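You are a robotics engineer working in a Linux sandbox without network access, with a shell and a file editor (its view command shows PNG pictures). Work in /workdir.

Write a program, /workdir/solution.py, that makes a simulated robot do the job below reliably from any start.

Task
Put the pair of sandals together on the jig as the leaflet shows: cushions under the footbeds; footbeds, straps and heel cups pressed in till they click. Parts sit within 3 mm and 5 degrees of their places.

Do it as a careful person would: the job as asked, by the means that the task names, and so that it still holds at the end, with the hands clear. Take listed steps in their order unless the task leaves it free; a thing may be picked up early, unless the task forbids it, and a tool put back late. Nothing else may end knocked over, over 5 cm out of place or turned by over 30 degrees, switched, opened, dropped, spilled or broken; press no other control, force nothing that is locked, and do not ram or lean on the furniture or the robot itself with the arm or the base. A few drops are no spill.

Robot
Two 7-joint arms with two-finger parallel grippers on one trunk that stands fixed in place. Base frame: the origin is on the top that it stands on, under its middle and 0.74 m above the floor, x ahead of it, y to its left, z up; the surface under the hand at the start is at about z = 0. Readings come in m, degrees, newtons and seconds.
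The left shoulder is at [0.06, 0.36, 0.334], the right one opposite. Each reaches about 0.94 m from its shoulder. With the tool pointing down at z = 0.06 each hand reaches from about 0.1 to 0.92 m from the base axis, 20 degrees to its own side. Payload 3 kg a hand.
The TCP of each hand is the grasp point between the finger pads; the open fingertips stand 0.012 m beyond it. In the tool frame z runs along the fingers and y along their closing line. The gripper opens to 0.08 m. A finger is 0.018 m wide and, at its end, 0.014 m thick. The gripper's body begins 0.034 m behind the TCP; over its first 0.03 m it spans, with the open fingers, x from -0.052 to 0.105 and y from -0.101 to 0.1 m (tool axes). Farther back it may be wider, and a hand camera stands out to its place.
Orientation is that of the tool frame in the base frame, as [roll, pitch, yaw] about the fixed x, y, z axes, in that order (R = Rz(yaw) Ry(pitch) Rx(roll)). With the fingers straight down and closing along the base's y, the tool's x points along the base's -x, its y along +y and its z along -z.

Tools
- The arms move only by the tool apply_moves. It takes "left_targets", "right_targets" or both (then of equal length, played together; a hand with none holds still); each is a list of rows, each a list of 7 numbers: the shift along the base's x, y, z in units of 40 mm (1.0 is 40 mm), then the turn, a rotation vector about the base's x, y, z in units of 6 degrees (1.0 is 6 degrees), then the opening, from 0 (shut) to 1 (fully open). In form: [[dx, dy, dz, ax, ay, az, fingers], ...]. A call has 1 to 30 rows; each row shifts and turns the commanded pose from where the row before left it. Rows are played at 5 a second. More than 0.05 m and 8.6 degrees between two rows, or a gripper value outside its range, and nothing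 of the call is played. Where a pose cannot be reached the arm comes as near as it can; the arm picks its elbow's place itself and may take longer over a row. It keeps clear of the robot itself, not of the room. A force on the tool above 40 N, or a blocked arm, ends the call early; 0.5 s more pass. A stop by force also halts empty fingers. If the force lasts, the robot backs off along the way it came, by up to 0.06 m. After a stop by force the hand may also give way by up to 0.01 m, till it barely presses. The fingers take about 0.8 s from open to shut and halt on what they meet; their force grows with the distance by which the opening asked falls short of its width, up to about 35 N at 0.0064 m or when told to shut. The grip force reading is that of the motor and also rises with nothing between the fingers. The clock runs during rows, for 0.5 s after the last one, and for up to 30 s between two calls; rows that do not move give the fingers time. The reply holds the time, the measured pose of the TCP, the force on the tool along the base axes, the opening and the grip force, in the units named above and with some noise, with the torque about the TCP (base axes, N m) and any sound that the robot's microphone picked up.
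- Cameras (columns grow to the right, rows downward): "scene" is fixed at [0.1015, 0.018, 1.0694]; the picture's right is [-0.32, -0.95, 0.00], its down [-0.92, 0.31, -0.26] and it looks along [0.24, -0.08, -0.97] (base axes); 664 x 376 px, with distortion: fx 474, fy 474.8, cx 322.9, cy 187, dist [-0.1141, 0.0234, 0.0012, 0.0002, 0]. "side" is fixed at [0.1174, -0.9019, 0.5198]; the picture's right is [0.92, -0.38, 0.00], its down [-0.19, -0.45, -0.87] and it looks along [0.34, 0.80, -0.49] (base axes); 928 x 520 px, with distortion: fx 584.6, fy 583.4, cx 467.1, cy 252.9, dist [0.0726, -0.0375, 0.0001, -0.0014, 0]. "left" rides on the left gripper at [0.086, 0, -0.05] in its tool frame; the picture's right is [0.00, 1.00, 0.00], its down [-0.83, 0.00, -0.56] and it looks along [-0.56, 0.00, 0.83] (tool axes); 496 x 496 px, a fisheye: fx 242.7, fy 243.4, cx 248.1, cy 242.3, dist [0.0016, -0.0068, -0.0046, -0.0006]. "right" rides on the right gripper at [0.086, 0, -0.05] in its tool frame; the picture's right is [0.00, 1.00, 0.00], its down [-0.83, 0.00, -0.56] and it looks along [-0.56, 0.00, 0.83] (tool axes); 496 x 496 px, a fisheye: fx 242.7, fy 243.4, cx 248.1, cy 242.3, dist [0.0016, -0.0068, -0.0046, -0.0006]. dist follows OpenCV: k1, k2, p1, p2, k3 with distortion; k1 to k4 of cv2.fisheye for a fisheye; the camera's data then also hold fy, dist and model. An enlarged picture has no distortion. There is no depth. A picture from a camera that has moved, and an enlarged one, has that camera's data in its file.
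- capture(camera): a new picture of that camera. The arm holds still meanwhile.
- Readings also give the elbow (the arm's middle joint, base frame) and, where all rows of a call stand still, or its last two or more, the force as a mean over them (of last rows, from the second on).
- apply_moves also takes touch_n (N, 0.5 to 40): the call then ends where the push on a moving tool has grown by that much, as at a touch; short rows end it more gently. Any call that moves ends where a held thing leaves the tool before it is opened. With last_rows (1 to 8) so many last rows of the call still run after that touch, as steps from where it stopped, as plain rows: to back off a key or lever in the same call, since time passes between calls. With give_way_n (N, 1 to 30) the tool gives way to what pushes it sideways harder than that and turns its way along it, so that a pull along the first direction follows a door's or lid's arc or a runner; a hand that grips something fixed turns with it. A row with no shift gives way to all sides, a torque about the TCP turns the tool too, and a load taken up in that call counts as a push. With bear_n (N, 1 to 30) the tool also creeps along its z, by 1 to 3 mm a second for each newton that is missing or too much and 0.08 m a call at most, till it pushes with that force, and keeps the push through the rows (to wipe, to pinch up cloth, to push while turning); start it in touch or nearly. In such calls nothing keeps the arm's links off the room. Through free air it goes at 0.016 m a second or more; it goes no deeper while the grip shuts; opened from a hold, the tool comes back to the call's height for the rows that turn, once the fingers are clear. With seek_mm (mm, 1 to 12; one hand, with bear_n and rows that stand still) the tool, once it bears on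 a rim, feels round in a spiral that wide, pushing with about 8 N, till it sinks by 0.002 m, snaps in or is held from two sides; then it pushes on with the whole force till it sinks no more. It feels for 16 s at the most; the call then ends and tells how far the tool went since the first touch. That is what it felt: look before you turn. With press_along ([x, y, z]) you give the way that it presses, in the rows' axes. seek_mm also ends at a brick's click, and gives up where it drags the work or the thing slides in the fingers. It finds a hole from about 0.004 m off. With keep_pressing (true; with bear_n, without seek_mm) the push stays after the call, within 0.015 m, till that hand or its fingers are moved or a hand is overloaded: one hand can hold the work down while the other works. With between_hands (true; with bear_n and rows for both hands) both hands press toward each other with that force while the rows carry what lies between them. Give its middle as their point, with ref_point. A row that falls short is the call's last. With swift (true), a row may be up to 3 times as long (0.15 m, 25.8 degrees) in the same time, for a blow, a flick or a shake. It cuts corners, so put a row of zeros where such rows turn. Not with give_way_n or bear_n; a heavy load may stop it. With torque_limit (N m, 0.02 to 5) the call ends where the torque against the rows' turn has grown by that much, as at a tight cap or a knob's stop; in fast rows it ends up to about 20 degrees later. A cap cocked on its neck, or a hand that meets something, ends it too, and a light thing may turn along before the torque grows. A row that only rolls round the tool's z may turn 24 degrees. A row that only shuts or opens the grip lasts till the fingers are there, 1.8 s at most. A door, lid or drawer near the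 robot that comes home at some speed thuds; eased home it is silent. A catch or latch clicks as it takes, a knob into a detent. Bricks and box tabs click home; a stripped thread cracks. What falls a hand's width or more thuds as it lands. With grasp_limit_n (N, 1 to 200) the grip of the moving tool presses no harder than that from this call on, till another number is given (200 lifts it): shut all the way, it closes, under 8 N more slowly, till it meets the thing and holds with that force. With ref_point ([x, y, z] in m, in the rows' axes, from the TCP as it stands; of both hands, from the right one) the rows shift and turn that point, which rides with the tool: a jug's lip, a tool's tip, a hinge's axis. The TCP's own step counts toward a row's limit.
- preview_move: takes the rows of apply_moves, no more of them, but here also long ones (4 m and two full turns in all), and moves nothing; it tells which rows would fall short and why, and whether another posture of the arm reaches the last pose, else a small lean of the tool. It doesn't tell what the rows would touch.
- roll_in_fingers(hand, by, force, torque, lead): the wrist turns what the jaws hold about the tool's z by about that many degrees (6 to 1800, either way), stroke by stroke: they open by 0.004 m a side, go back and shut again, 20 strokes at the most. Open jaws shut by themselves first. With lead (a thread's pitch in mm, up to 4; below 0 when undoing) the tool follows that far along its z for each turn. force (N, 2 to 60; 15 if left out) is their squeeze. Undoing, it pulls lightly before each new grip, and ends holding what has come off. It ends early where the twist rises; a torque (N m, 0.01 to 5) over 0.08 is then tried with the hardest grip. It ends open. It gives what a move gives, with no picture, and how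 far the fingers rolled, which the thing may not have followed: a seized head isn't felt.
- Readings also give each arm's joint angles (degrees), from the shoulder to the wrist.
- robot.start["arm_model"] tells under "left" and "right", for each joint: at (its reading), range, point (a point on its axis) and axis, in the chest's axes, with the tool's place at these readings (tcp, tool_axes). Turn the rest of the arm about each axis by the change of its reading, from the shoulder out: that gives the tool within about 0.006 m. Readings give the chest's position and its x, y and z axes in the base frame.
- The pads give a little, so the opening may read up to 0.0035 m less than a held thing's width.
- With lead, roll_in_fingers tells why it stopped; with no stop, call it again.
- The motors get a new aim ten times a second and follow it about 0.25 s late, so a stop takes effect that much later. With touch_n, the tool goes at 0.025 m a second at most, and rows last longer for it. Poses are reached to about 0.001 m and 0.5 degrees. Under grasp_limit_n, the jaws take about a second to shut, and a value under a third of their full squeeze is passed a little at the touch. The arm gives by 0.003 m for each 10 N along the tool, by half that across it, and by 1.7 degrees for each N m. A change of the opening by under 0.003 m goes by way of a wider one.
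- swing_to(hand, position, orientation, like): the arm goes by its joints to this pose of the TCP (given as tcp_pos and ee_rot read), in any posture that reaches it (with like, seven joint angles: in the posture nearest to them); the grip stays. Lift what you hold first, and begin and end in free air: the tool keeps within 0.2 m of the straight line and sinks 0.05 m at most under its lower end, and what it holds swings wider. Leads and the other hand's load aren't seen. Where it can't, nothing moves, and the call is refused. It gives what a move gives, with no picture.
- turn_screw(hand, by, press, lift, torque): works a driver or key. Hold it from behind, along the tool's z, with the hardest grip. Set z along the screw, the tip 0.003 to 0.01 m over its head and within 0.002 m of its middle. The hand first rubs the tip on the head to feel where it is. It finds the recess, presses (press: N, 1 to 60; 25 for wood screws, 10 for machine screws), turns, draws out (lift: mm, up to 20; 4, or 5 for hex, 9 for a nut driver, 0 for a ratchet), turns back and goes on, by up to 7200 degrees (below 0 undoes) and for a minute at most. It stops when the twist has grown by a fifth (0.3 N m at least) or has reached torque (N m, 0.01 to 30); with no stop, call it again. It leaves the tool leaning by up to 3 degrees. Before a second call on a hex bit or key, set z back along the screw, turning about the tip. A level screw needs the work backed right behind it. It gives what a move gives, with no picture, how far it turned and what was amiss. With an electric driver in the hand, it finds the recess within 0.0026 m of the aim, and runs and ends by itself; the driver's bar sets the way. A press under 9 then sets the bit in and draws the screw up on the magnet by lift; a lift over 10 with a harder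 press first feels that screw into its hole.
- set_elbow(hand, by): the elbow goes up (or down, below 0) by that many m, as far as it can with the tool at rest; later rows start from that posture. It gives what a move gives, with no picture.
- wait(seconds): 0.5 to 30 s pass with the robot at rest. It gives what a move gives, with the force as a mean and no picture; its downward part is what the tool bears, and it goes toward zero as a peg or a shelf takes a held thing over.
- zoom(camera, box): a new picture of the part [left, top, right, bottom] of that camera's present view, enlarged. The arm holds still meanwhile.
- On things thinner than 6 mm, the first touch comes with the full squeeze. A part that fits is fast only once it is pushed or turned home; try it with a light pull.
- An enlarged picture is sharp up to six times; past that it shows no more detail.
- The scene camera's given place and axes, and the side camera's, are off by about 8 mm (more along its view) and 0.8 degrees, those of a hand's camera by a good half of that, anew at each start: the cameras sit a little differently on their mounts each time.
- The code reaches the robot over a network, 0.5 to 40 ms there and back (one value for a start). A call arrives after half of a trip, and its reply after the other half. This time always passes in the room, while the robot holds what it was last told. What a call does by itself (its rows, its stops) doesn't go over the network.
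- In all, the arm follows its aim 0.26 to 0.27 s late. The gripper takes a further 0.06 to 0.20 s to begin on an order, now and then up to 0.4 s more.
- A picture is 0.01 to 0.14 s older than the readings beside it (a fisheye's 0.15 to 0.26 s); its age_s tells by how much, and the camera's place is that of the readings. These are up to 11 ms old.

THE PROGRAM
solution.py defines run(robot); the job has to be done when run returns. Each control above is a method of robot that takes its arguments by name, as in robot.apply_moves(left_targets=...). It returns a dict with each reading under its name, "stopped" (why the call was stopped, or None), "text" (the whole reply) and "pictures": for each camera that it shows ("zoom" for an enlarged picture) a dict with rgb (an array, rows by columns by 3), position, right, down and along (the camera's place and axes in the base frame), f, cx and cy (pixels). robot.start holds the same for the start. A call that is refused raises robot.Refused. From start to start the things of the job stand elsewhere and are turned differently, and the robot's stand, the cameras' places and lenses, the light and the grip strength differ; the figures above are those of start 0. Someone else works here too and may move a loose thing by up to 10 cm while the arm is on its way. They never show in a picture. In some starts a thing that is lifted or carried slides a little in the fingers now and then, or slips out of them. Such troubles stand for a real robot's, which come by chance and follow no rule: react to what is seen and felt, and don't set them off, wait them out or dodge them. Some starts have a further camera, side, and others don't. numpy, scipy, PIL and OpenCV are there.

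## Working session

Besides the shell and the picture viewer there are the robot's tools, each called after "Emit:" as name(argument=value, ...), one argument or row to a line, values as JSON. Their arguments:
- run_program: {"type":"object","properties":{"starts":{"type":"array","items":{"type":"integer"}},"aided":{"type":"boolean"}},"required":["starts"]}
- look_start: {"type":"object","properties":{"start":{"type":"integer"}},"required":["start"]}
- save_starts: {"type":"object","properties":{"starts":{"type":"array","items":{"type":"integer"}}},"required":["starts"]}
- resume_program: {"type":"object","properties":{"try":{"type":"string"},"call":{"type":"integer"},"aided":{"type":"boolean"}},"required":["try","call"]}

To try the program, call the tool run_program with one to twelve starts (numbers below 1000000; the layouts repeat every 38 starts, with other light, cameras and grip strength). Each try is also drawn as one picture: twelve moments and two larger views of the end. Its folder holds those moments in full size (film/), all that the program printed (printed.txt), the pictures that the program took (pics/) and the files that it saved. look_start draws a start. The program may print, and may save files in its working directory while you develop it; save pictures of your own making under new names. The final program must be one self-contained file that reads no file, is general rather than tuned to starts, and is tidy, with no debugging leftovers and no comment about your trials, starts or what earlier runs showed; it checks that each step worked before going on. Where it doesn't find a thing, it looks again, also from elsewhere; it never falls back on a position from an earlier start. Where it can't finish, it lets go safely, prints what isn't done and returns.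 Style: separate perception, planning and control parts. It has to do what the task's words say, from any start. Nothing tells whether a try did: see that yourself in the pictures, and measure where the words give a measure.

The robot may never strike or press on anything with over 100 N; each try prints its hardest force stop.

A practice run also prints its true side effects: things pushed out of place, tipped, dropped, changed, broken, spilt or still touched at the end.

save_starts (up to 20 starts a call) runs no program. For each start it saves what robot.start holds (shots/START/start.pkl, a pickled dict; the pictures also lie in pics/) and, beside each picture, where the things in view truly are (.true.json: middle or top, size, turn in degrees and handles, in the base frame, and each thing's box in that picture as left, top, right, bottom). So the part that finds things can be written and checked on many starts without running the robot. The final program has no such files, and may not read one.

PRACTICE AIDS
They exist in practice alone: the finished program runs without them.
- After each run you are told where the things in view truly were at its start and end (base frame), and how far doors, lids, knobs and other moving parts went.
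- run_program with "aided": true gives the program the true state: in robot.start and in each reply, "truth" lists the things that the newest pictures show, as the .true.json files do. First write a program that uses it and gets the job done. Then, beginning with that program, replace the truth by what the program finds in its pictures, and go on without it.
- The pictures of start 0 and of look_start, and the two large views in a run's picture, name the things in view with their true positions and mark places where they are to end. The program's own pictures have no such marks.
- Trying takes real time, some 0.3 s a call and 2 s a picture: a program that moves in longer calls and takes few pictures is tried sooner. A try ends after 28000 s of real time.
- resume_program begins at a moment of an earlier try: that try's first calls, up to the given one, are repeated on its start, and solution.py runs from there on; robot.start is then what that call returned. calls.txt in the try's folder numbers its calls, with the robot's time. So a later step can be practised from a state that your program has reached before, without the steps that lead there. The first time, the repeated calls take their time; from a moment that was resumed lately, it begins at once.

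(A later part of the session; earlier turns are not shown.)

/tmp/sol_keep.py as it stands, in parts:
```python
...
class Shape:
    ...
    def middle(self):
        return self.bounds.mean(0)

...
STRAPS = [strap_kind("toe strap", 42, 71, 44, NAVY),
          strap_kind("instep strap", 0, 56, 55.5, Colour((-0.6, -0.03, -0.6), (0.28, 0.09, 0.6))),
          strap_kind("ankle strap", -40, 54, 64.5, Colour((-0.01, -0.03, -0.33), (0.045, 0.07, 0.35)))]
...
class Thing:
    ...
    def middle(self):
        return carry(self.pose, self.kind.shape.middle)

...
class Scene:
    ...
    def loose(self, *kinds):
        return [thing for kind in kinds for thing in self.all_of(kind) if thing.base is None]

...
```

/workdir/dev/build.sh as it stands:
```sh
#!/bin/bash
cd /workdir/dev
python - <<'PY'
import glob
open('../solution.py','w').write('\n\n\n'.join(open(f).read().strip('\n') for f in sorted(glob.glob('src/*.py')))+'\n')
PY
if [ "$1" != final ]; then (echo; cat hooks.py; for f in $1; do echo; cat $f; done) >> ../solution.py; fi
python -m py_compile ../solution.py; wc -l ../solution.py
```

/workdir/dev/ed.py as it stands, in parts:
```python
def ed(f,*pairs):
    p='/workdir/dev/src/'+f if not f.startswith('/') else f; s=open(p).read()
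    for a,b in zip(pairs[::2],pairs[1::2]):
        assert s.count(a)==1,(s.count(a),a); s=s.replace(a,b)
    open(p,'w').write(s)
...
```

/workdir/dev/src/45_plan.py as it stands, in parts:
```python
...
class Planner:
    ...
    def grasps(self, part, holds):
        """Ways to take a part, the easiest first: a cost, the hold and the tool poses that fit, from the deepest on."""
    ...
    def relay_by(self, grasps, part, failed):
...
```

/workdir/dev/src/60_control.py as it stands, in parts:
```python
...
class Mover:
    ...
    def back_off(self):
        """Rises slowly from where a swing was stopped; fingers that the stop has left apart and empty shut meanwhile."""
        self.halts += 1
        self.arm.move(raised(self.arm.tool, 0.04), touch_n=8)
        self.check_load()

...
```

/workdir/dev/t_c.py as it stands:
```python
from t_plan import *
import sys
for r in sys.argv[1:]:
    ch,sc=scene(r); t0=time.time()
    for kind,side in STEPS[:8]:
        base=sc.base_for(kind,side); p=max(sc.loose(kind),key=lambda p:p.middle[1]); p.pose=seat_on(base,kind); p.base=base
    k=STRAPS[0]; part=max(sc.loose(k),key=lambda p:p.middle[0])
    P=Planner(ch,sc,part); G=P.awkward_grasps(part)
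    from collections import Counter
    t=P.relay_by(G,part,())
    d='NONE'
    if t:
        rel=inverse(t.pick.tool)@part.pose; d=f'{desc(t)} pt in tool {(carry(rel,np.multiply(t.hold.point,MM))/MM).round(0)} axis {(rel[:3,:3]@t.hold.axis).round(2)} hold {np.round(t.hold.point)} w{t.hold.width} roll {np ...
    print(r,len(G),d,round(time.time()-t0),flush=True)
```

View /tmp/c.png

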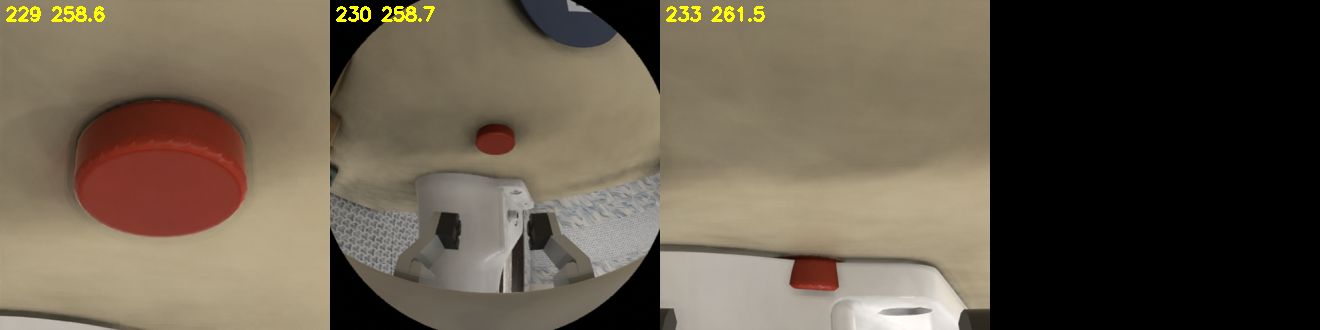

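```bash
cd /workdir/dev; python - <<'E'
from ed import *
ed('60_control.py','"""Rises slowly from where a swing was stopped; fingers that the stop has left apart and empty shut meanwhile."""','"""Rises slowly from where a swing was stopped; fingers that the stop has halted empty shut meanwhile."""')
s=open('t_c.py').read().replace("k=STRAPS[0]; part=max(sc.loose(k),key=lambda p:p.middle[0])","part=max(sc.loose(*STRAPS),key=lambda p:p.middle[0])").replace("print(r,len(G)","print(r,part.kind.name,bool(P.relay_by(P.grasps(part,part.kind.holds),part,())),len(G)")
open('t_c.py','w').write(s)
E
./build.sh final; ls -d ../runs/*_start29/scene_0.pkl ../runs/*_start67/scene_0.pkl ../runs/*_start105/scene_0.pkl; export OMP_NUM_THREADS=1; (python t_c.py 043_start67 055_start208 055_start132 052_start94 & python t_c.py 055_start145 055_start107 055_start183 055_start31; wait)
```

```text
2406 ../solution.py
../runs/027_start29/scene_0.pkl
../runs/031_start29/scene_0.pkl
../runs/043_start67/scene_0.pkl
055_start145 toe strap False 73 l16~26/34:19 pt in tool [ 2. -7.  9.] axis [-0.09  0.85 -0.53] hold [  0. -29.  33.] w16 roll -32 8
043_start67 instep strap False 200 l10~14/32:14 pt in tool [0. 3. 0.] axis [0.02 0.96 0.28] hold [ 0. 13. 50.] w16 roll 15 14
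055_start208 toe strap False 161 r~0/58:9 pt in tool [-2.  0.  1.] axis [-0.03  1.    0.02] hold [ 0.  0. 24.] w71 roll 2 7
055_start107 toe strap False 82 r14~29/36:20 pt in tool [ 2. -7.  5.] axis [ 0.02  0.83 -0.56] hold [  0. -17.  40.] w16 roll -32 14
055_start132 toe strap False 162 r~1/58:9 pt in tool [-1. -0.  1.] axis [0.05 1.   0.04] hold [ 0.  0. 24.] w71 roll -1 8
055_start183 toe strap False 74 l14~32/37:19 pt in tool [ 1. -7.  2.] axis [ 0.14  0.8  -0.58] hold [  0. -17.  40.] w16 roll -31 9
052_start94 toe strap True 200 r~1/57:8 pt in tool [-0. -0.  0.] axis [0.01 1.   0.02] hold [ 0.  0. 24.] w71 roll 0 9
055_start31 toe strap False 78 l14~32/34:19 pt in tool [ 1. -8.  2.] axis [ 0.16  0.81 -0.56] hold [  0. -17.  40.] w16 roll -32 11ls: cannot access '../runs/*_start105/scene_0.pkl': No such file or directory
```

```bash
cd /workdir/dev; cp -r src src_061; ./build.sh final; cp ../solution.py final_061.py; awk 'length>120' ../solution.py; diff final_058.py final_061.py
```

```text
2406 ../solution.py
1301,1302c1301,1302
<     most_roll = (9 if point[2] > 20 * MM else 5) / max(hold.width, 16)
<     limits = (58 * DEG, 25 * DEG * (not is_round), most_roll, (35 - hold.width / 2) * can_slide,
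---
>     most_skew, most_roll = min(25 * DEG, 10 / hold.width), (9 if point[2] > 20 * MM else 5) / max(hold.width, 16)
>     limits = (58 * DEG, most_skew * (not is_round), most_roll, (35 - hold.width / 2) * can_slide,
1764a1765
>         self.halts = 0
1792d1792
<             self.check_load()
1794c1794,1796
<                 raise Setback(f"a swing ended early ({stopped})")
---
>                 self.back_off()
>                 raise (Setback if self.halts < 3 else Impasse)("a swing was stopped on its way")
>             self.check_load()
1795a1798
>                 self.halts = 0
1802a1806,1811
> 
>     def back_off(self):
>         """Rises slowly from where a swing was stopped; fingers that the stop has halted empty shut meanwhile."""
>         self.halts += 1
>         self.arm.move(raised(self.arm.tool, 0.04), touch_n=8)
>         self.check_load()
```

Emit:
run_program(
  starts=[295,333,311,297,284,241,242,244,245,247,248,249],
)

```text
start 295: the program ran to its end; ended at 820 s after 752 calls; force stops 0; side effects: none; picture: runs/061_start295/film.png
truly, at the start (base frame, m): sandal jig middle [0.335, -0.04, 0.016], turned -90.0 degrees; left sandal sole middle [0.357, 0.134, 0.014], turned -2.0 degrees; heel cushion middle [0.212, 0.123, 0.005], turned 123.0 degrees; ball cushion middle [0.458, 0.293, 0.005], turned -20.0 degrees; right sandal sole middle [0.324, -0.21, 0.014], turned -1.0 degrees; heel cushion middle [0.247, -0.427, 0.005], turned -12.0 degrees; ball cushion middle [0.309, -0.387, 0.005], turned 13.0 degrees; left footbed middle [0.294, 0.239, 0.004], turned -3.0 degrees; toe strap middle [0.5, 0.15, 0.022], turned -12.0 degrees; instep strap middle [0.637, 0.208, 0.028], turned 157.0 degrees; ankle strap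 middle [0.497, 0.037, 0.032], turned 12.0 degrees; heel cup middle [0.538, 0.314, 0.026], turned -76.0 degrees; right footbed middle [0.316, -0.301, 0.004], turned 2.0 degrees; toe strap middle [0.437, -0.444, 0.022], turned -76.0 degrees; instep strap middle [0.582, -0.325, 0.028], turned 95.0 degrees; ankle strap middle [0.486, -0.075, 0.032], turned -1.0 degrees
truly, at the end (base frame, m): sandal jig middle [0.335, -0.04, 0.016], turned -90.0 degrees; left sandal sole middle [0.342, 0.016, 0.035], turned 0.0 degrees; heel cushion middle [0.284, 0.016, 0.036], turned 124.0 degrees; ball cushion middle [0.381, 0.016, 0.036], turned -64.0 degrees; right sandal sole middle [0.342, -0.095, 0.035], turned 1.0 degrees; heel cushion middle [0.284, -0.095, 0.036], turned -133.0 degrees; ball cushion middle [0.381, -0.094, 0.036], turned -2.0 degrees; left footbed middle [0.342, 0.016, 0.045], turned 0.0 degrees; toe strap middle [0.384, 0.016, 0.052], turned 0.0 degrees; instep strap middle [0.342, 0.016, 0.058], turned 0.0 degrees; ankle strap middle [0.302, 0.016, 0.062], turned 0.0 degrees; heel cup middle [0.264, 0.016, 0.056], turned 0.0 degrees; right footbed middle [0.342, -0.095, 0.045], turned 1.0 degrees; toe strap middle [0.384, -0.095, 0.052], turned -180.0 degrees; instep strap middle [0.342, -0.095, 0.058], turned -179.0 degrees; ankle strap middle [0.302, -0.096, 0.062], turned 1.0 degrees
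Trying again: the hand met something on its way down.
Both sandals are together.

start 333: the program ran to its end; ended at 877 s after 757 calls; force stops 0; side effects: none; picture: runs/061_start333/film.png
truly, at the start (base frame, m): sandal jig middle [0.335, -0.04, 0.016], turned -90.0 degrees; left sandal sole middle [0.357, 0.134, 0.014], turned -2.0 degrees; heel cushion middle [0.212, 0.123, 0.005], turned 123.0 degrees; ball cushion middle [0.458, 0.293, 0.005], turned -20.0 degrees; right sandal sole middle [0.324, -0.21, 0.014], turned -1.0 degrees; heel cushion middle [0.247, -0.427, 0.005], turned -12.0 degrees; ball cushion middle [0.309, -0.387, 0.005], turned 13.0 degrees; left footbed middle [0.294, 0.239, 0.004], turned -3.0 degrees; toe strap middle [0.5, 0.15, 0.022], turned -12.0 degrees; instep strap middle [0.637, 0.208, 0.028], turned 157.0 degrees; ankle strap middle [0.497, 0.037, 0.032], turned 12.0 degrees; heel cup middle [0.538, 0.314, 0.026], turned -76.0 degrees; right footbed middle [0.316, -0.301, 0.004], turned 2.0 degrees; toe strap middle [0.437, -0.444, 0.022], turned -76.0 degrees; instep strap middle [0.582, -0.325, 0.028], turned 95.0 degrees; ankle strap middle [0.486, -0.075, 0.032], turned -1.0 degrees
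truly, at the end (base frame, m): sandal jig middle [0.335, -0.04, 0.016], turned -90.0 degrees; left sandal sole middle [0.342, 0.015, 0.035], turned 0.0 degrees; heel cushion middle [0.284, 0.016, 0.036], turned 123.0 degrees; ball cushion middle [0.381, 0.015, 0.036], turned -73.0 degrees; right sandal sole middle [0.344, -0.096, 0.035], turned -1.0 degrees; heel cushion middle [0.285, -0.095, 0.036], turned -134.0 degrees; ball cushion middle [0.384, -0.096, 0.036], turned -2.0 degrees; left footbed middle [0.342, 0.015, 0.045], turned 0.0 degrees; toe strap middle [0.384, 0.015, 0.052], turned 0.0 degrees; instep strap middle [0.342, 0.015, 0.058], turned -1.0 degrees; ankle strap middle [0.302, 0.016, 0.062], turned 180.0 degrees; heel cup middle [0.264, 0.016, 0.056], turned 0.0 degrees; right footbed middle [0.344, -0.096, 0.045], turned -1.0 degrees; toe strap middle [0.386, -0.096, 0.052], turned 179.0 degrees; instep strap middle [0.344, -0.096, 0.058], turned 180.0 degrees; ankle strap middle [0.304, -0.095, 0.062], turned -1.0 degrees
Trying again: the toe strap slipped out of the fingers.
Trying again: the hand met something on its way down.
Trying again: the ankle strap slipped out of the fingers.
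Both sandals are together.

start 311: the program ran to its end; ended at 848 s after 713 calls; force stops 0; side effects: none; picture: runs/061_start311/film.png
truly, at the start (base frame, m): sandal jig middle [0.335, -0.14, 0.016], turned -90.0 degrees; left sandal sole middle [0.325, 0.038, 0.014], turned 0.0 degrees; heel cushion middle [0.154, 0.25, 0.005], turned -59.0 degrees; ball cushion middle [0.481, 0.141, 0.005], turned -175.0 degrees; right sandal sole middle [0.385, -0.313, 0.014], turned 3.0 degrees; heel cushion middle [0.341, -0.495, 0.005], turned 80.0 degrees; ball cushion middle [0.581, -0.408, 0.005], turned 57.0 degrees; left footbed middle [0.286, 0.164, 0.004], turned -12.0 degrees; toe strap middle [0.479, 0.022, 0.022], turned 53.0 degrees; instep strap middle [0.466, 0.24, 0.028], turned 16.0 degrees; ankle strap middle [0.49, -0.101, 0.032], turned 25.0 degrees; heel cup middle [0.559, 0.248, 0.026], turned 155.0 degrees; right footbed middle [0.286, -0.409, 0.004], turned -1.0 degrees; toe strap middle [0.502, -0.462, 0.022], turned -30.0 degrees; instep strap middle [0.419, -0.511, 0.028], turned -139.0 degrees; ankle strap middle [0.509, -0.185, 0.032], turned 3.0 degrees
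truly, at the end (base frame, m): sandal jig middle [0.335, -0.14, 0.016], turned -90.0 degrees; left sandal sole middle [0.344, -0.085, 0.035], turned 0.0 degrees; ball cushion middle [0.383, -0.084, 0.036], turned 66.0 degrees; right sandal sole middle [0.343, -0.195, 0.035], turned 0.0 degrees; heel cushion middle [0.286, -0.196, 0.036], turned 80.0 degrees; ball cushion middle [0.384, -0.195, 0.036], turned 103.0 degrees; left footbed middle [0.345, -0.085, 0.045], turned 0.0 degrees; toe strap middle [0.386, -0.084, 0.052], turned 0.0 degrees; instep strap middle [0.344, -0.084, 0.058], turned 0.0 degrees; ankle strap middle [0.304, -0.085, 0.062], turned 0.0 degrees; heel cup middle [0.266, -0.085, 0.056], turned 0.0 degrees; right footbed middle [0.344, -0.195, 0.045], turned 1.0 degrees; toe strap middle [0.385, -0.195, 0.052], turned 0.0 degrees; instep strap middle [0.343, -0.195, 0.058], turned -180.0 degrees; ankle strap middle [0.303, -0.196, 0.062], turned 1.0 degrees; heel cup middle [0.266, -0.196, 0.056], turned 1.0 degrees
Trying again: the left sole isn't where it was.
Both sandals are together.

start 297: the program ran to its end; ended at 842 s after 764 calls; force stops 0; side effects: none; picture: runs/061_start297/film.png
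truly, at the start (base frame, m): sandal jig middle [0.335, -0.19, 0.016], turned -90.0 degrees; left sandal sole middle [0.297, -0.013, 0.014], turned 2.0 degrees; heel cushion middle [0.474, 0.065, 0.005], turned -37.0 degrees; ball cushion middle [0.441, 0.158, 0.005], turned -11.0 degrees; right sandal sole middle [0.312, -0.363, 0.014], turned -4.0 degrees; heel cushion middle [0.4, -0.505, 0.005], turned 35.0 degrees; ball cushion middle [0.582, -0.507, 0.005], turned 120.0 degrees; left footbed middle [0.248, 0.106, 0.004], turned -21.0 degrees; toe strap middle [0.659, 0.078, 0.022], turned -85.0 degrees; instep strap middle [0.482, -0.025, 0.028], turned 25.0 degrees; ankle strap middle [0.49, -0.123, 0.032], turned -3.0 degrees; heel cup middle [0.576, 0.182, 0.026], turned 93.0 degrees; right footbed middle [0.274, -0.466, 0.004], turned 1.0 degrees; toe strap middle [0.462, -0.448, 0.022], turned -80.0 degrees; instep strap middle [0.477, -0.538, 0.028], turned -148.0 degrees; ankle strap middle [0.449, -0.366, 0.032], turned 3.0 degrees
truly, at the end (base frame, m): sandal jig middle [0.335, -0.19, 0.016], turned -90.0 degrees; left sandal sole middle [0.343, -0.135, 0.035], turned 0.0 degrees; heel cushion middle [0.284, -0.134, 0.036], turned -37.0 degrees; ball cushion middle [0.383, -0.134, 0.036], turned -56.0 degrees; right sandal sole middle [0.342, -0.245, 0.035], turned 1.0 degrees; heel cushion middle [0.284, -0.245, 0.036], turned 156.0 degrees; ball cushion middle [0.382, -0.245, 0.036], turned 119.0 degrees; left footbed middle [0.343, -0.135, 0.045], turned 0.0 degrees; toe strap middle [0.385, -0.134, 0.052], turned -180.0 degrees; instep strap middle [0.343, -0.135, 0.058], turned 0.0 degrees; ankle strap middle [0.303, -0.135, 0.062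], turned 0.0 degrees; heel cup middle [0.265, -0.135, 0.056], turned 0.0 degrees; right footbed middle [0.343, -0.245, 0.045], turned 1.0 degrees; toe strap middle [0.384, -0.244, 0.052], turned 0.0 degrees; instep strap middle [0.342, -0.245, 0.058], turned -180.0 degrees; ankle strap middle [0.302, -0.245, 0.062], turned 0.0 degrees
Both sandals are together.

start 284: the program ran to its end; ended at 907 s after 822 calls; force stops 0; side effects: none; picture: runs/061_start284/film.png
truly, at the start (base frame, m): sandal jig middle [0.269, -0.226, 0.016], turned -89.0 degrees; left sandal sole middle [0.325, -0.062, 0.014], turned 0.0 degrees; heel cushion middle [0.233, 0.129, 0.005], turned -70.0 degrees; ball cushion middle [0.491, -0.055, 0.005], turned 45.0 degrees; right sandal sole middle [0.327, -0.4, 0.014], turned 1.0 degrees; heel cushion middle [0.477, -0.428, 0.005], turned 85.0 degrees; ball cushion middle [0.465, -0.56, 0.005], turned 21.0 degrees; left footbed middle [0.135, 0.07, 0.004], turned 109.0 degrees; toe strap middle [0.663, 0.035, 0.022], turned -48.0 degrees; instep strap middle [0.376, 0.034, 0.028], turned 147.0 degrees; ankle strap middle [0.502, -0.126, 0.032], turned -22.0 degrees; heel cup middle [0.489, 0.141, 0.026], turned -101.0 degrees; right footbed middle [0.331, -0.52, 0.004], turned -4.0 degrees; toe strap middle [0.531, -0.551, 0.022], turned -173.0 degrees; instep strap middle [0.155, -0.625, 0.028], turned -165.0 degrees; ankle strap middle [0.493, -0.318, 0.032], turned 20.0 degrees
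truly, at the end (base frame, m): sandal jig middle [0.269, -0.226, 0.016], turned -89.0 degrees; left sandal sole middle [0.276, -0.171, 0.035], turned 0.0 degrees; heel cushion middle [0.218, -0.171, 0.036], turned 79.0 degrees; ball cushion middle [0.316, -0.171, 0.036], turned 90.0 degrees; right sandal sole middle [0.278, -0.282, 0.035], turned 0.0 degrees; heel cushion middle [0.22, -0.282, 0.036], turned -125.0 degrees; ball cushion middle [0.318, -0.283, 0.036], turned -109.0 degrees; left footbed middle [0.277, -0.171, 0.045], turned -1.0 degrees; toe strap middle [0.318, -0.17, 0.052], turned 180.0 degrees; instep strap middle [0.276, -0.17, 0.058], turned -180.0 degrees; ankle strap middle [0.236, -0.17, 0.062], turned 0.0 degrees; heel cup middle [0.199, -0.17, 0.056], turned 0.0 degrees; right footbed middle [0.278, -0.282, 0.045], turned 0.0 degrees; toe strap middle [0.32, -0.282, 0.052], turned 180.0 degrees; instep strap middle [0.278, -0.282, 0.058], turned -180.0 degrees; ankle strap middle [0.238, -0.283, 0.062], turned -179.0 degrees
Both sandals are together.

start 241: the program ran to its end; ended at 774 s after 710 calls; force stops 0; side effects: none; picture: runs/061_start241/film.png
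truly, at the start (base frame, m): sandal jig middle [0.335, -0.09, 0.016], turned -90.0 degrees; left sandal sole middle [0.31, 0.083, 0.014], turned 1.0 degrees; heel cushion middle [0.113, 0.049, 0.005], turned 86.0 degrees; ball cushion middle [0.149, 0.236, 0.005], turned -94.0 degrees; right sandal sole middle [0.265, -0.271, 0.014], turned 0.0 degrees; heel cushion middle [0.315, -0.461, 0.005], turned -133.0 degrees; ball cushion middle [0.481, -0.279, 0.005], turned -169.0 degrees; left footbed middle [0.331, 0.192, 0.004], turned 2.0 degrees; toe strap middle [0.588, 0.288, 0.022], turned -89.0 degrees; instep strap middle [0.521, 0.278, 0.028], turned 162.0 degrees; ankle strap middle [0.484, -0.015, 0.032], turned -5.0 degrees; heel cup middle [0.475, 0.111, 0.026], turned 133.0 degrees; right footbed middle [0.258, -0.369, 0.004], turned -2.0 degrees; toe strap middle [0.572, -0.382, 0.022], turned 46.0 degrees; instep strap middle [0.402, -0.423, 0.028], turned 110.0 degrees; ankle strap middle [0.489, -0.163, 0.032], turned 18.0 degrees
truly, at the end (base frame, m): sandal jig middle [0.335, -0.09, 0.016], turned -90.0 degrees; left sandal sole middle [0.343, -0.035, 0.035], turned 0.0 degrees; ball cushion middle [0.383, -0.034, 0.036], turned -34.0 degrees; right sandal sole middle [0.342, -0.146, 0.035], turned 0.0 degrees; heel cushion middle [0.284, -0.145, 0.036], turned 77.0 degrees; ball cushion middle [0.383, -0.146, 0.036], turned 175.0 degrees; left footbed middle [0.343, -0.035, 0.045], turned -1.0 degrees; toe strap middle [0.385, -0.035, 0.052], turned 179.0 degrees; instep strap middle [0.343, -0.035, 0.058], turned 180.0 degrees; ankle strap middle [0.303, -0.034, 0.062], turned -1.0 degrees; heel cup middle [0.265, -0.034, 0.056], turned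 0.0 degrees; right footbed middle [0.343, -0.146, 0.045], turned -1.0 degrees; toe strap middle [0.384, -0.146, 0.052], turned -1.0 degrees; instep strap middle [0.342, -0.146, 0.058], turned 179.0 degrees; ankle strap middle [0.302, -0.146, 0.062], turned 0.0 degrees; heel cup middle [0.265, -0.145, 0.056], turned -1.0 degrees
Both sandals are together.

start 242: the program ran to its end; ended at 880 s after 743 calls; force stops 0; side effects: none; picture: runs/061_start242/film.png
truly, at the start (base frame, m): sandal jig middle [0.335, -0.39, 0.016], turned -90.0 degrees; left sandal sole middle [0.239, -0.223, 0.014], turned 0.0 degrees; heel cushion middle [0.139, -0.054, 0.005], turned -168.0 degrees; ball cushion middle [0.085, -0.198, 0.005], turned 161.0 degrees; right sandal sole middle [0.32, -0.567, 0.014], turned 3.0 degrees; heel cushion middle [0.443, -0.693, 0.005], turned 50.0 degrees; ball cushion middle [0.17, -0.695, 0.005], turned -163.0 degrees; left footbed middle [0.334, -0.092, 0.004], turned -18.0 degrees; toe strap middle [0.541, -0.034, 0.022], turned 79.0 degrees; instep strap middle [0.588, -0.104, 0.028], turned -79.0 degrees; ankle strap middle [0.5, -0.363, 0.032], turned -3.0 degrees; heel cup middle [0.387, -0.222, 0.026], turned 45.0 degrees; right footbed middle [0.314, -0.704, 0.004], turned 12.0 degrees; toe strap middle [0.485, -0.571, 0.022], turned 118.0 degrees; instep strap middle [0.601, -0.678, 0.028], turned 164.0 degrees; ankle strap middle [0.489, -0.434, 0.032], turned 16.0 degrees
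truly, at the end (base frame, m): sandal jig middle [0.335, -0.39, 0.016], turned -90.0 degrees; left sandal sole middle [0.343, -0.334, 0.035], turned 0.0 degrees; right sandal sole middle [0.344, -0.446, 0.035], turned 1.0 degrees; heel cushion middle [0.285, -0.447, 0.036], turned 80.0 degrees; ball cushion middle [0.383, -0.446, 0.036], turned -87.0 degrees; left footbed middle [0.344, -0.334, 0.045], turned 0.0 degrees; toe strap middle [0.385, -0.334, 0.052], turned 0.0 degrees; instep strap middle [0.343, -0.334, 0.058], turned 179.0 degrees; ankle strap middle [0.303, -0.334, 0.062], turned 179.0 degrees; heel cup middle [0.266, -0.334, 0.056], turned 0.0 degrees; right footbed middle [0.344, -0.446, 0.045], turned 1.0 degrees; toe strap middle [0.386, -0.446, 0.052], turned 1.0 degrees; instep strap middle [0.344, -0.446, 0.058], turned -180.0 degrees; ankle strap middle [0.304, -0.447, 0.062], turned 1.0 degrees; heel cup middle [0.266, -0.447, 0.056], turned 0.0 degrees
Trying again: the right sole isn't where it was.
Both sandals are together.

start 244: the program ran to its end; ended at 745 s after 668 calls; force stops 0; side effects: none; picture: runs/061_start244/film.png
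truly, at the start (base frame, m): sandal jig middle [0.335, -0.19, 0.016], turned -90.0 degrees; left sandal sole middle [0.136, 0.123, 0.014], turned -105.0 degrees; heel cushion middle [0.584, 0.126, 0.005], turned 69.0 degrees; ball cushion middle [0.453, -0.017, 0.005], turned -52.0 degrees; right sandal sole middle [0.34, -0.368, 0.014], turned -3.0 degrees; heel cushion middle [0.309, -0.577, 0.005], turned -138.0 degrees; ball cushion middle [0.439, -0.548, 0.005], turned 32.0 degrees; left footbed middle [0.325, 0.072, 0.004], turned 9.0 degrees; toe strap middle [0.254, -0.036, 0.022], turned -52.0 degrees; instep strap middle [0.466, 0.065, 0.028], turned 135.0 degrees; ankle strap middle [0.488, -0.135, 0.032], turned 10.0 degrees; heel cup middle [0.539, 0.188, 0.026], turned 112.0 degrees; right footbed middle [0.306, -0.467, 0.004], turned 4.0 degrees; toe strap middle [0.461, -0.462, 0.022], turned 77.0 degrees; instep strap middle [0.482, -0.347, 0.028], turned -4.0 degrees; ankle strap middle [0.485, -0.257, 0.032], turned 3.0 degrees
truly, at the end (base frame, m): sandal jig middle [0.335, -0.19, 0.016], turned -90.0 degrees; left sandal sole middle [0.343, -0.135, 0.035], turned 0.0 degrees; heel cushion middle [0.285, -0.134, 0.036], turned 98.0 degrees; ball cushion middle [0.383, -0.135, 0.036], turned 8.0 degrees; right sandal sole middle [0.343, -0.246, 0.035], turned 0.0 degrees; heel cushion middle [0.285, -0.246, 0.036], turned 133.0 degrees; ball cushion middle [0.382, -0.247, 0.036], turned 31.0 degrees; left footbed middle [0.344, -0.135, 0.045], turned 0.0 degrees; toe strap middle [0.385, -0.134, 0.052], turned 0.0 degrees; instep strap middle [0.343, -0.134, 0.058], turned 180.0 degrees; ankle strap middle [0.303, -0.134, 0.062], turned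 0.0 degrees; heel cup middle [0.266, -0.134, 0.056], turned 0.0 degrees; right footbed middle [0.343, -0.246, 0.045], turned 0.0 degrees; toe strap middle [0.385, -0.246, 0.052], turned 180.0 degrees; instep strap middle [0.343, -0.246, 0.058], turned 0.0 degrees; ankle strap middle [0.303, -0.246, 0.062], turned 0.0 degrees
Both sandals are together.

start 245: the program ran to its end; ended at 907 s after 786 calls; force stops 0; side effects: none; picture: runs/061_start245/film.png
truly, at the start (base frame, m): sandal jig middle [0.335, 0.01, 0.016], turned -90.0 degrees; left sandal sole middle [0.367, 0.183, 0.014], turned 2.0 degrees; heel cushion middle [0.185, 0.134, 0.005], turned -171.0 degrees; ball cushion middle [0.178, 0.269, 0.005], turned -53.0 degrees; right sandal sole middle [0.325, -0.168, 0.014], turned 0.0 degrees; heel cushion middle [0.291, -0.342, 0.005], turned -7.0 degrees; ball cushion middle [0.103, -0.244, 0.005], turned -75.0 degrees; left footbed middle [0.325, 0.282, 0.004], turned 0.0 degrees; toe strap middle [0.536, 0.394, 0.022], turned 56.0 degrees; instep strap middle [0.557, 0.282, 0.028], turned 128.0 degrees; ankle strap middle [0.484, 0.078, 0.032], turned -9.0 degrees; heel cup middle [0.272, 0.357, 0.026], turned 178.0 degrees; right footbed middle [0.326, -0.273, 0.004], turned 0.0 degrees; toe strap middle [0.531, -0.351, 0.022], turned 104.0 degrees; instep strap middle [0.479, -0.18, 0.028], turned -74.0 degrees; ankle strap middle [0.507, -0.115, 0.032], turned -9.0 degrees
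truly, at the end (base frame, m): sandal jig middle [0.335, 0.01, 0.016], turned -90.0 degrees; left sandal sole middle [0.342, 0.066, 0.035], turned 0.0 degrees; heel cushion middle [0.284, 0.067, 0.036], turned 68.0 degrees; ball cushion middle [0.383, 0.066, 0.036], turned -6.0 degrees; right sandal sole middle [0.342, -0.046, 0.035], turned 0.0 degrees; heel cushion middle [0.285, -0.046, 0.036], turned -10.0 degrees; ball cushion middle [0.383, -0.045, 0.036], turned -1.0 degrees; left footbed middle [0.343, 0.066, 0.045], turned 0.0 degrees; toe strap middle [0.384, 0.066, 0.052], turned 0.0 degrees; instep strap middle [0.342, 0.066, 0.058], turned 180.0 degrees; ankle strap middle [0.302, 0.066, 0.062], turned 0.0 degrees; heel cup middle [0.265, 0.066, 0.056], turned 0.0 degrees; right footbed middle [0.343, -0.046, 0.045], turned 0.0 degrees; toe strap middle [0.384, -0.046, 0.052], turned 180.0 degrees; instep strap middle [0.342, -0.046, 0.058], turned -1.0 degrees; ankle strap middle [0.302, -0.045, 0.062], turned 0.0 degrees
Trying again: the left sole slipped out of the fingers.
Both sandals are together.

start 247: the program ran to its end; ended at 1074 s after 935 calls; force stops 0; side effects: none; picture: runs/061_start247/film.png
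truly, at the start (base frame, m): sandal jig middle [0.335, -0.39, 0.016], turned -90.0 degrees; left sandal sole middle [0.325, -0.212, 0.014], turned 0.0 degrees; heel cushion middle [0.169, 0.01, 0.005], turned -173.0 degrees; ball cushion middle [0.413, -0.014, 0.005], turned 8.0 degrees; right sandal sole middle [0.346, -0.568, 0.014], turned 2.0 degrees; heel cushion middle [0.49, -0.558, 0.005], turned 180.0 degrees; ball cushion middle [0.185, -0.615, 0.005], turned -75.0 degrees; left footbed middle [0.338, -0.092, 0.004], turned 6.0 degrees; toe strap middle [0.07, -0.123, 0.022], turned 23.0 degrees; instep strap middle [0.473, -0.204, 0.028], turned 118.0 degrees; ankle strap middle [0.496, -0.333, 0.032], turned 0.0 degrees; heel cup middle [0.624, -0.086, 0.026], turned -87.0 degrees; right footbed middle [0.135, -0.722, 0.004], turned 29.0 degrees; toe strap middle [0.477, -0.733, 0.022], turned -177.0 degrees; instep strap middle [0.645, -0.655, 0.028], turned 9.0 degrees; ankle strap middle [0.487, -0.442, 0.032], turned 11.0 degrees
truly, at the end (base frame, m): sandal jig middle [0.335, -0.39, 0.016], turned -90.0 degrees; left sandal sole middle [0.344, -0.335, 0.035], turned 1.0 degrees; heel cushion middle [0.286, -0.335, 0.036], turned 157.0 degrees; ball cushion middle [0.383, -0.334, 0.036], turned 55.0 degrees; right sandal sole middle [0.343, -0.445, 0.035], turned 0.0 degrees; heel cushion middle [0.284, -0.445, 0.036], turned -93.0 degrees; ball cushion middle [0.382, -0.445, 0.036], turned 17.0 degrees; left footbed middle [0.344, -0.335, 0.045], turned 1.0 degrees; toe strap middle [0.386, -0.334, 0.052], turned 0.0 degrees; instep strap middle [0.344, -0.335, 0.058], turned 1.0 degrees; ankle strap middle [0.304, -0.335, 0.062], turned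 -179.0 degrees; heel cup middle [0.266, -0.335, 0.056], turned 0.0 degrees; right footbed middle [0.344, -0.445, 0.045], turned 0.0 degrees; toe strap middle [0.385, -0.445, 0.052], turned 180.0 degrees; instep strap middle [0.343, -0.445, 0.058], turned 0.0 degrees; ankle strap middle [0.303, -0.445, 0.062], turned 0.0 degrees
Trying again: the heel cup slipped out of the fingers.
Both sandals are together.

start 248: the program ran to its end; ended at 853 s after 769 calls; force stops 0; side effects: none; picture: runs/061_start248/film.png
truly, at the start (base frame, m): sandal jig middle [0.335, -0.39, 0.016], turned -90.0 degrees; left sandal sole middle [0.316, -0.219, 0.014], turned 4.0 degrees; heel cushion middle [0.319, -0.021, 0.005], turned -176.0 degrees; ball cushion middle [0.075, -0.206, 0.005], turned 70.0 degrees; right sandal sole middle [0.311, -0.598, 0.014], turned -11.0 degrees; heel cushion middle [0.497, -0.743, 0.005], turned 5.0 degrees; ball cushion middle [0.476, -0.631, 0.005], turned 11.0 degrees; left footbed middle [0.371, -0.098, 0.004], turned 2.0 degrees; toe strap middle [0.544, -0.001, 0.022], turned -36.0 degrees; instep strap middle [0.487, -0.195, 0.028], turned -88.0 degrees; ankle strap middle [0.493, -0.37, 0.032], turned 0.0 degrees; heel cup middle [0.209, -0.005, 0.026], turned 170.0 degrees; right footbed middle [0.234, -0.747, 0.004], turned -25.0 degrees; toe strap middle [0.489, -0.548, 0.022], turned 22.0 degrees; instep strap middle [0.494, -0.272, 0.028], turned -85.0 degrees; ankle strap middle [0.509, -0.444, 0.032], turned 7.0 degrees
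truly, at the end (base frame, m): sandal jig middle [0.335, -0.39, 0.016], turned -90.0 degrees; left sandal sole middle [0.344, -0.334, 0.035], turned 0.0 degrees; heel cushion middle [0.287, -0.334, 0.036], turned -118.0 degrees; right sandal sole middle [0.344, -0.446, 0.035], turned 0.0 degrees; heel cushion middle [0.285, -0.447, 0.036], turned -85.0 degrees; ball cushion middle [0.383, -0.446, 0.036], turned 26.0 degrees; left footbed middle [0.345, -0.334, 0.045], turned 0.0 degrees; toe strap middle [0.386, -0.334, 0.052], turned 0.0 degrees; instep strap middle [0.344, -0.334, 0.058], turned 180.0 degrees; ankle strap middle [0.304, -0.334, 0.062], turned -180.0 degrees; heel cup middle [0.267, -0.334, 0.056], turned 0.0 degrees; right footbed middle [0.344, -0.446, 0.045], turned 1.0 degrees; toe strap middle [0.386, -0.446, 0.052], turned 1.0 degrees; instep strap middle [0.344, -0.446, 0.058], turned 0.0 degrees; ankle strap middle [0.304, -0.446, 0.062], turned -179.0 degrees; heel cup middle [0.266, -0.447, 0.056], turned 0.0 degrees
Trying again: the heel cushion isn't where it was.
Both sandals are together.

start 249: the program ran to its end; ended at 810 s after 700 calls; force stops 0; side effects: none; picture: runs/061_start249/film.png
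truly, at the start (base frame, m): sandal jig middle [0.335, -0.29, 0.016], turned -90.0 degrees; left sandal sole middle [0.325, -0.112, 0.014], turned 0.0 degrees; heel cushion middle [0.451, 0.093, 0.005], turned -170.0 degrees; ball cushion middle [0.216, 0.115, 0.005], turned -9.0 degrees; right sandal sole middle [0.399, -0.466, 0.014], turned 3.0 degrees; heel cushion middle [0.135, -0.451, 0.005], turned 121.0 degrees; ball cushion middle [0.308, -0.662, 0.005], turned -159.0 degrees; left footbed middle [0.351, -0.011, 0.004], turned -1.0 degrees; toe strap middle [0.062, -0.137, 0.022], turned -83.0 degrees; instep strap middle [0.336, 0.066, 0.028], turned 136.0 degrees; ankle strap middle [0.488, -0.255, 0.032], turned -3.0 degrees; heel cup middle [0.486, 0.027, 0.026], turned -174.0 degrees; right footbed middle [0.345, -0.572, 0.004], turned 1.0 degrees; toe strap middle [0.091, -0.539, 0.022], turned 87.0 degrees; instep strap middle [0.525, -0.597, 0.028], turned 105.0 degrees; ankle strap middle [0.497, -0.375, 0.032], turned 0.0 degrees
truly, at the end (base frame, m): sandal jig middle [0.335, -0.29, 0.016], turned -90.0 degrees; left sandal sole middle [0.343, -0.235, 0.035], turned 0.0 degrees; heel cushion middle [0.285, -0.235, 0.036], turned 160.0 degrees; ball cushion middle [0.383, -0.235, 0.036], turned -98.0 degrees; right sandal sole middle [0.343, -0.345, 0.035], turned -1.0 degrees; heel cushion middle [0.285, -0.344, 0.036], turned 26.0 degrees; ball cushion middle [0.384, -0.346, 0.036], turned -175.0 degrees; left footbed middle [0.344, -0.235, 0.045], turned -1.0 degrees; toe strap middle [0.385, -0.235, 0.052], turned 0.0 degrees; instep strap middle [0.343, -0.235, 0.058], turned 180.0 degrees; ankle strap middle [0.303, -0.235,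 0.062], turned 0.0 degrees; heel cup middle [0.266, -0.235, 0.056], turned 0.0 degrees; right footbed middle [0.344, -0.345, 0.045], turned -1.0 degrees; toe strap middle [0.385, -0.346, 0.052], turned 180.0 degrees; instep strap middle [0.343, -0.345, 0.058], turned 179.0 degrees; ankle strap middle [0.303, -0.345, 0.062], turned 179.0 degrees
Both sandals are together.
```

```bash
cd /workdir && cmp solution.py dev/final_061.py && echo same && python3 -m py_compile solution.py && echo compiles && wc -l solution.py && grep -nE "truth|open\(|pickle|imwrite|\.save\(" solution.py; ls runs | tail -15; ls runs/061_start295* | head -20
```

```text
same
compiles
2406 solution.py
058_start275
059_start257
060_start257
061_start241
061_start242
061_start244
061_start245
061_start247
061_start248
061_start249
061_start284
061_start295
061_start297
061_start311
061_start333
calls.txt
film
film.png
pics
printed.txt
solution.py
```

```bash
cd /workdir && cmp solution.py runs/061_start295/solution.py && echo same_as_run; ls runs/061_start295/film; ls runs/061_start295/pics | tail -8; for d in runs/061_start*; do echo "== $d"; tail -3 $d/printed.txt; done
```

```text
same_as_run
00_0s.png
01_34s.png
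02_74s.png
03_100s.png
04_141s.png
05_197s.png
06_274s.png
07_381s.png
08_526s.png
09_616s.png
10_722s.png
11_820s.png
798_zoom.json
798_zoom.png
801_zoom.json
801_zoom.png
804_zoom.json
804_zoom.png
805_zoom.json
805_zoom.png
== runs/061_start241
Both sandals are together.
== runs/061_start242
Trying again: the right sole isn't where it was.
Both sandals are together.
== runs/061_start244
Both sandals are together.
== runs/061_start245
Trying again: the left sole slipped out of the fingers.
Both sandals are together.
== runs/061_start247
Trying again: the heel cup slipped out of the fingers.
Both sandals are together.
== runs/061_start248
Trying again: the heel cushion isn't where it was.
Both sandals are together.
== runs/061_start249
Both sandals are together.
== runs/061_start284
Both sandals are together.
== runs/061_start295
Trying again: the hand met something on its way down.
Both sandals are together.
== runs/061_start297
Both sandals are together.
== runs/061_start311
Trying again: the left sole isn't where it was.
Both sandals are together.
== runs/061_start333
Trying again: the hand met something on its way down.
Trying again: the ankle strap slipped out of the fingers.
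Both sandals are together.
```

```bash
cd /workdir && python3 -c "
import glob
from PIL import Image, ImageDraw
ds=sorted(glob.glob('runs/061_start*'))
W,H=480,400
M=Image.new('RGB',(4*W,3*H))
for i,d in enumerate(ds):
    fs=sorted(glob.glob(d+'/pics/*_zoom.png'),key=lambda f:int(f.split('/')[-1].split('_')[0]))
    im=Image.open(fs[-1]).convert('RGB'); im.thumbnail((W,H))
    ImageDraw.Draw(im).text((4,4),d[-3:],fill=(255,255,0))
    M.paste(im,((i%4)*W,(i//4)*H))
M.save('/tmp/end_061.png')
"
```

```text
(no output)
```

View /tmp/end_061.png

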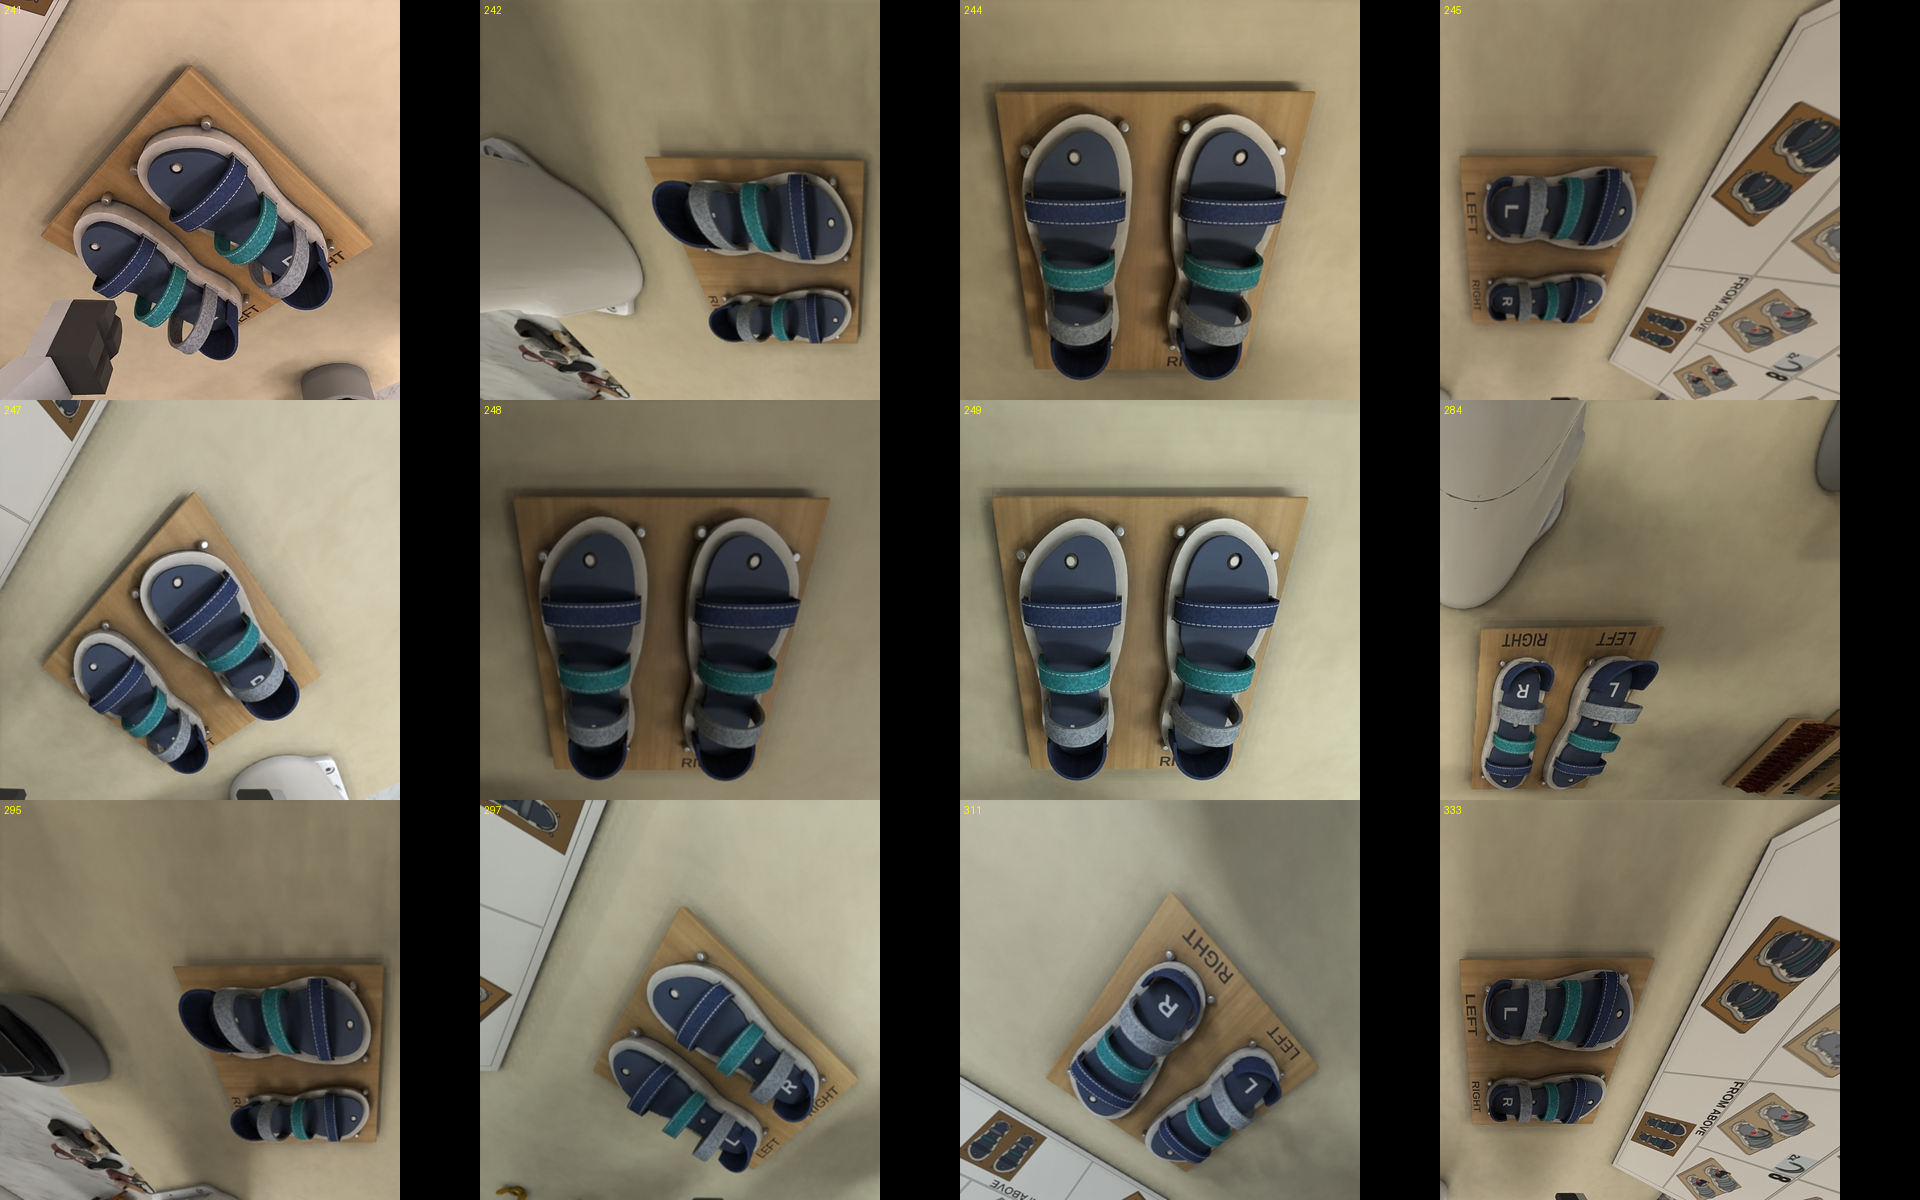

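```bash
cd /workdir && grep -v "Both sandals" runs/061_start*/printed.txt; echo; grep -L "Both sandals" runs/058_start*/printed.txt; ls -d runs/058_* | wc -l
```

```text
runs/061_start242/printed.txt:Trying again: the right sole isn't where it was.
runs/061_start245/printed.txt:Trying again: the left sole slipped out of the fingers.
runs/061_start247/printed.txt:Trying again: the heel cup slipped out of the fingers.
runs/061_start248/printed.txt:Trying again: the heel cushion isn't where it was.
runs/061_start295/printed.txt:Trying again: the hand met something on its way down.
runs/061_start311/printed.txt:Trying again: the left sole isn't where it was.
runs/061_start333/printed.txt:Trying again: the toe strap slipped out of the fingers.
runs/061_start333/printed.txt:Trying again: the hand met something on its way down.
runs/061_start333/printed.txt:Trying again: the ankle strap slipped out of the fingers.

runs/058_start257/printed.txt
runs/058_start273/printed.txt
12
```

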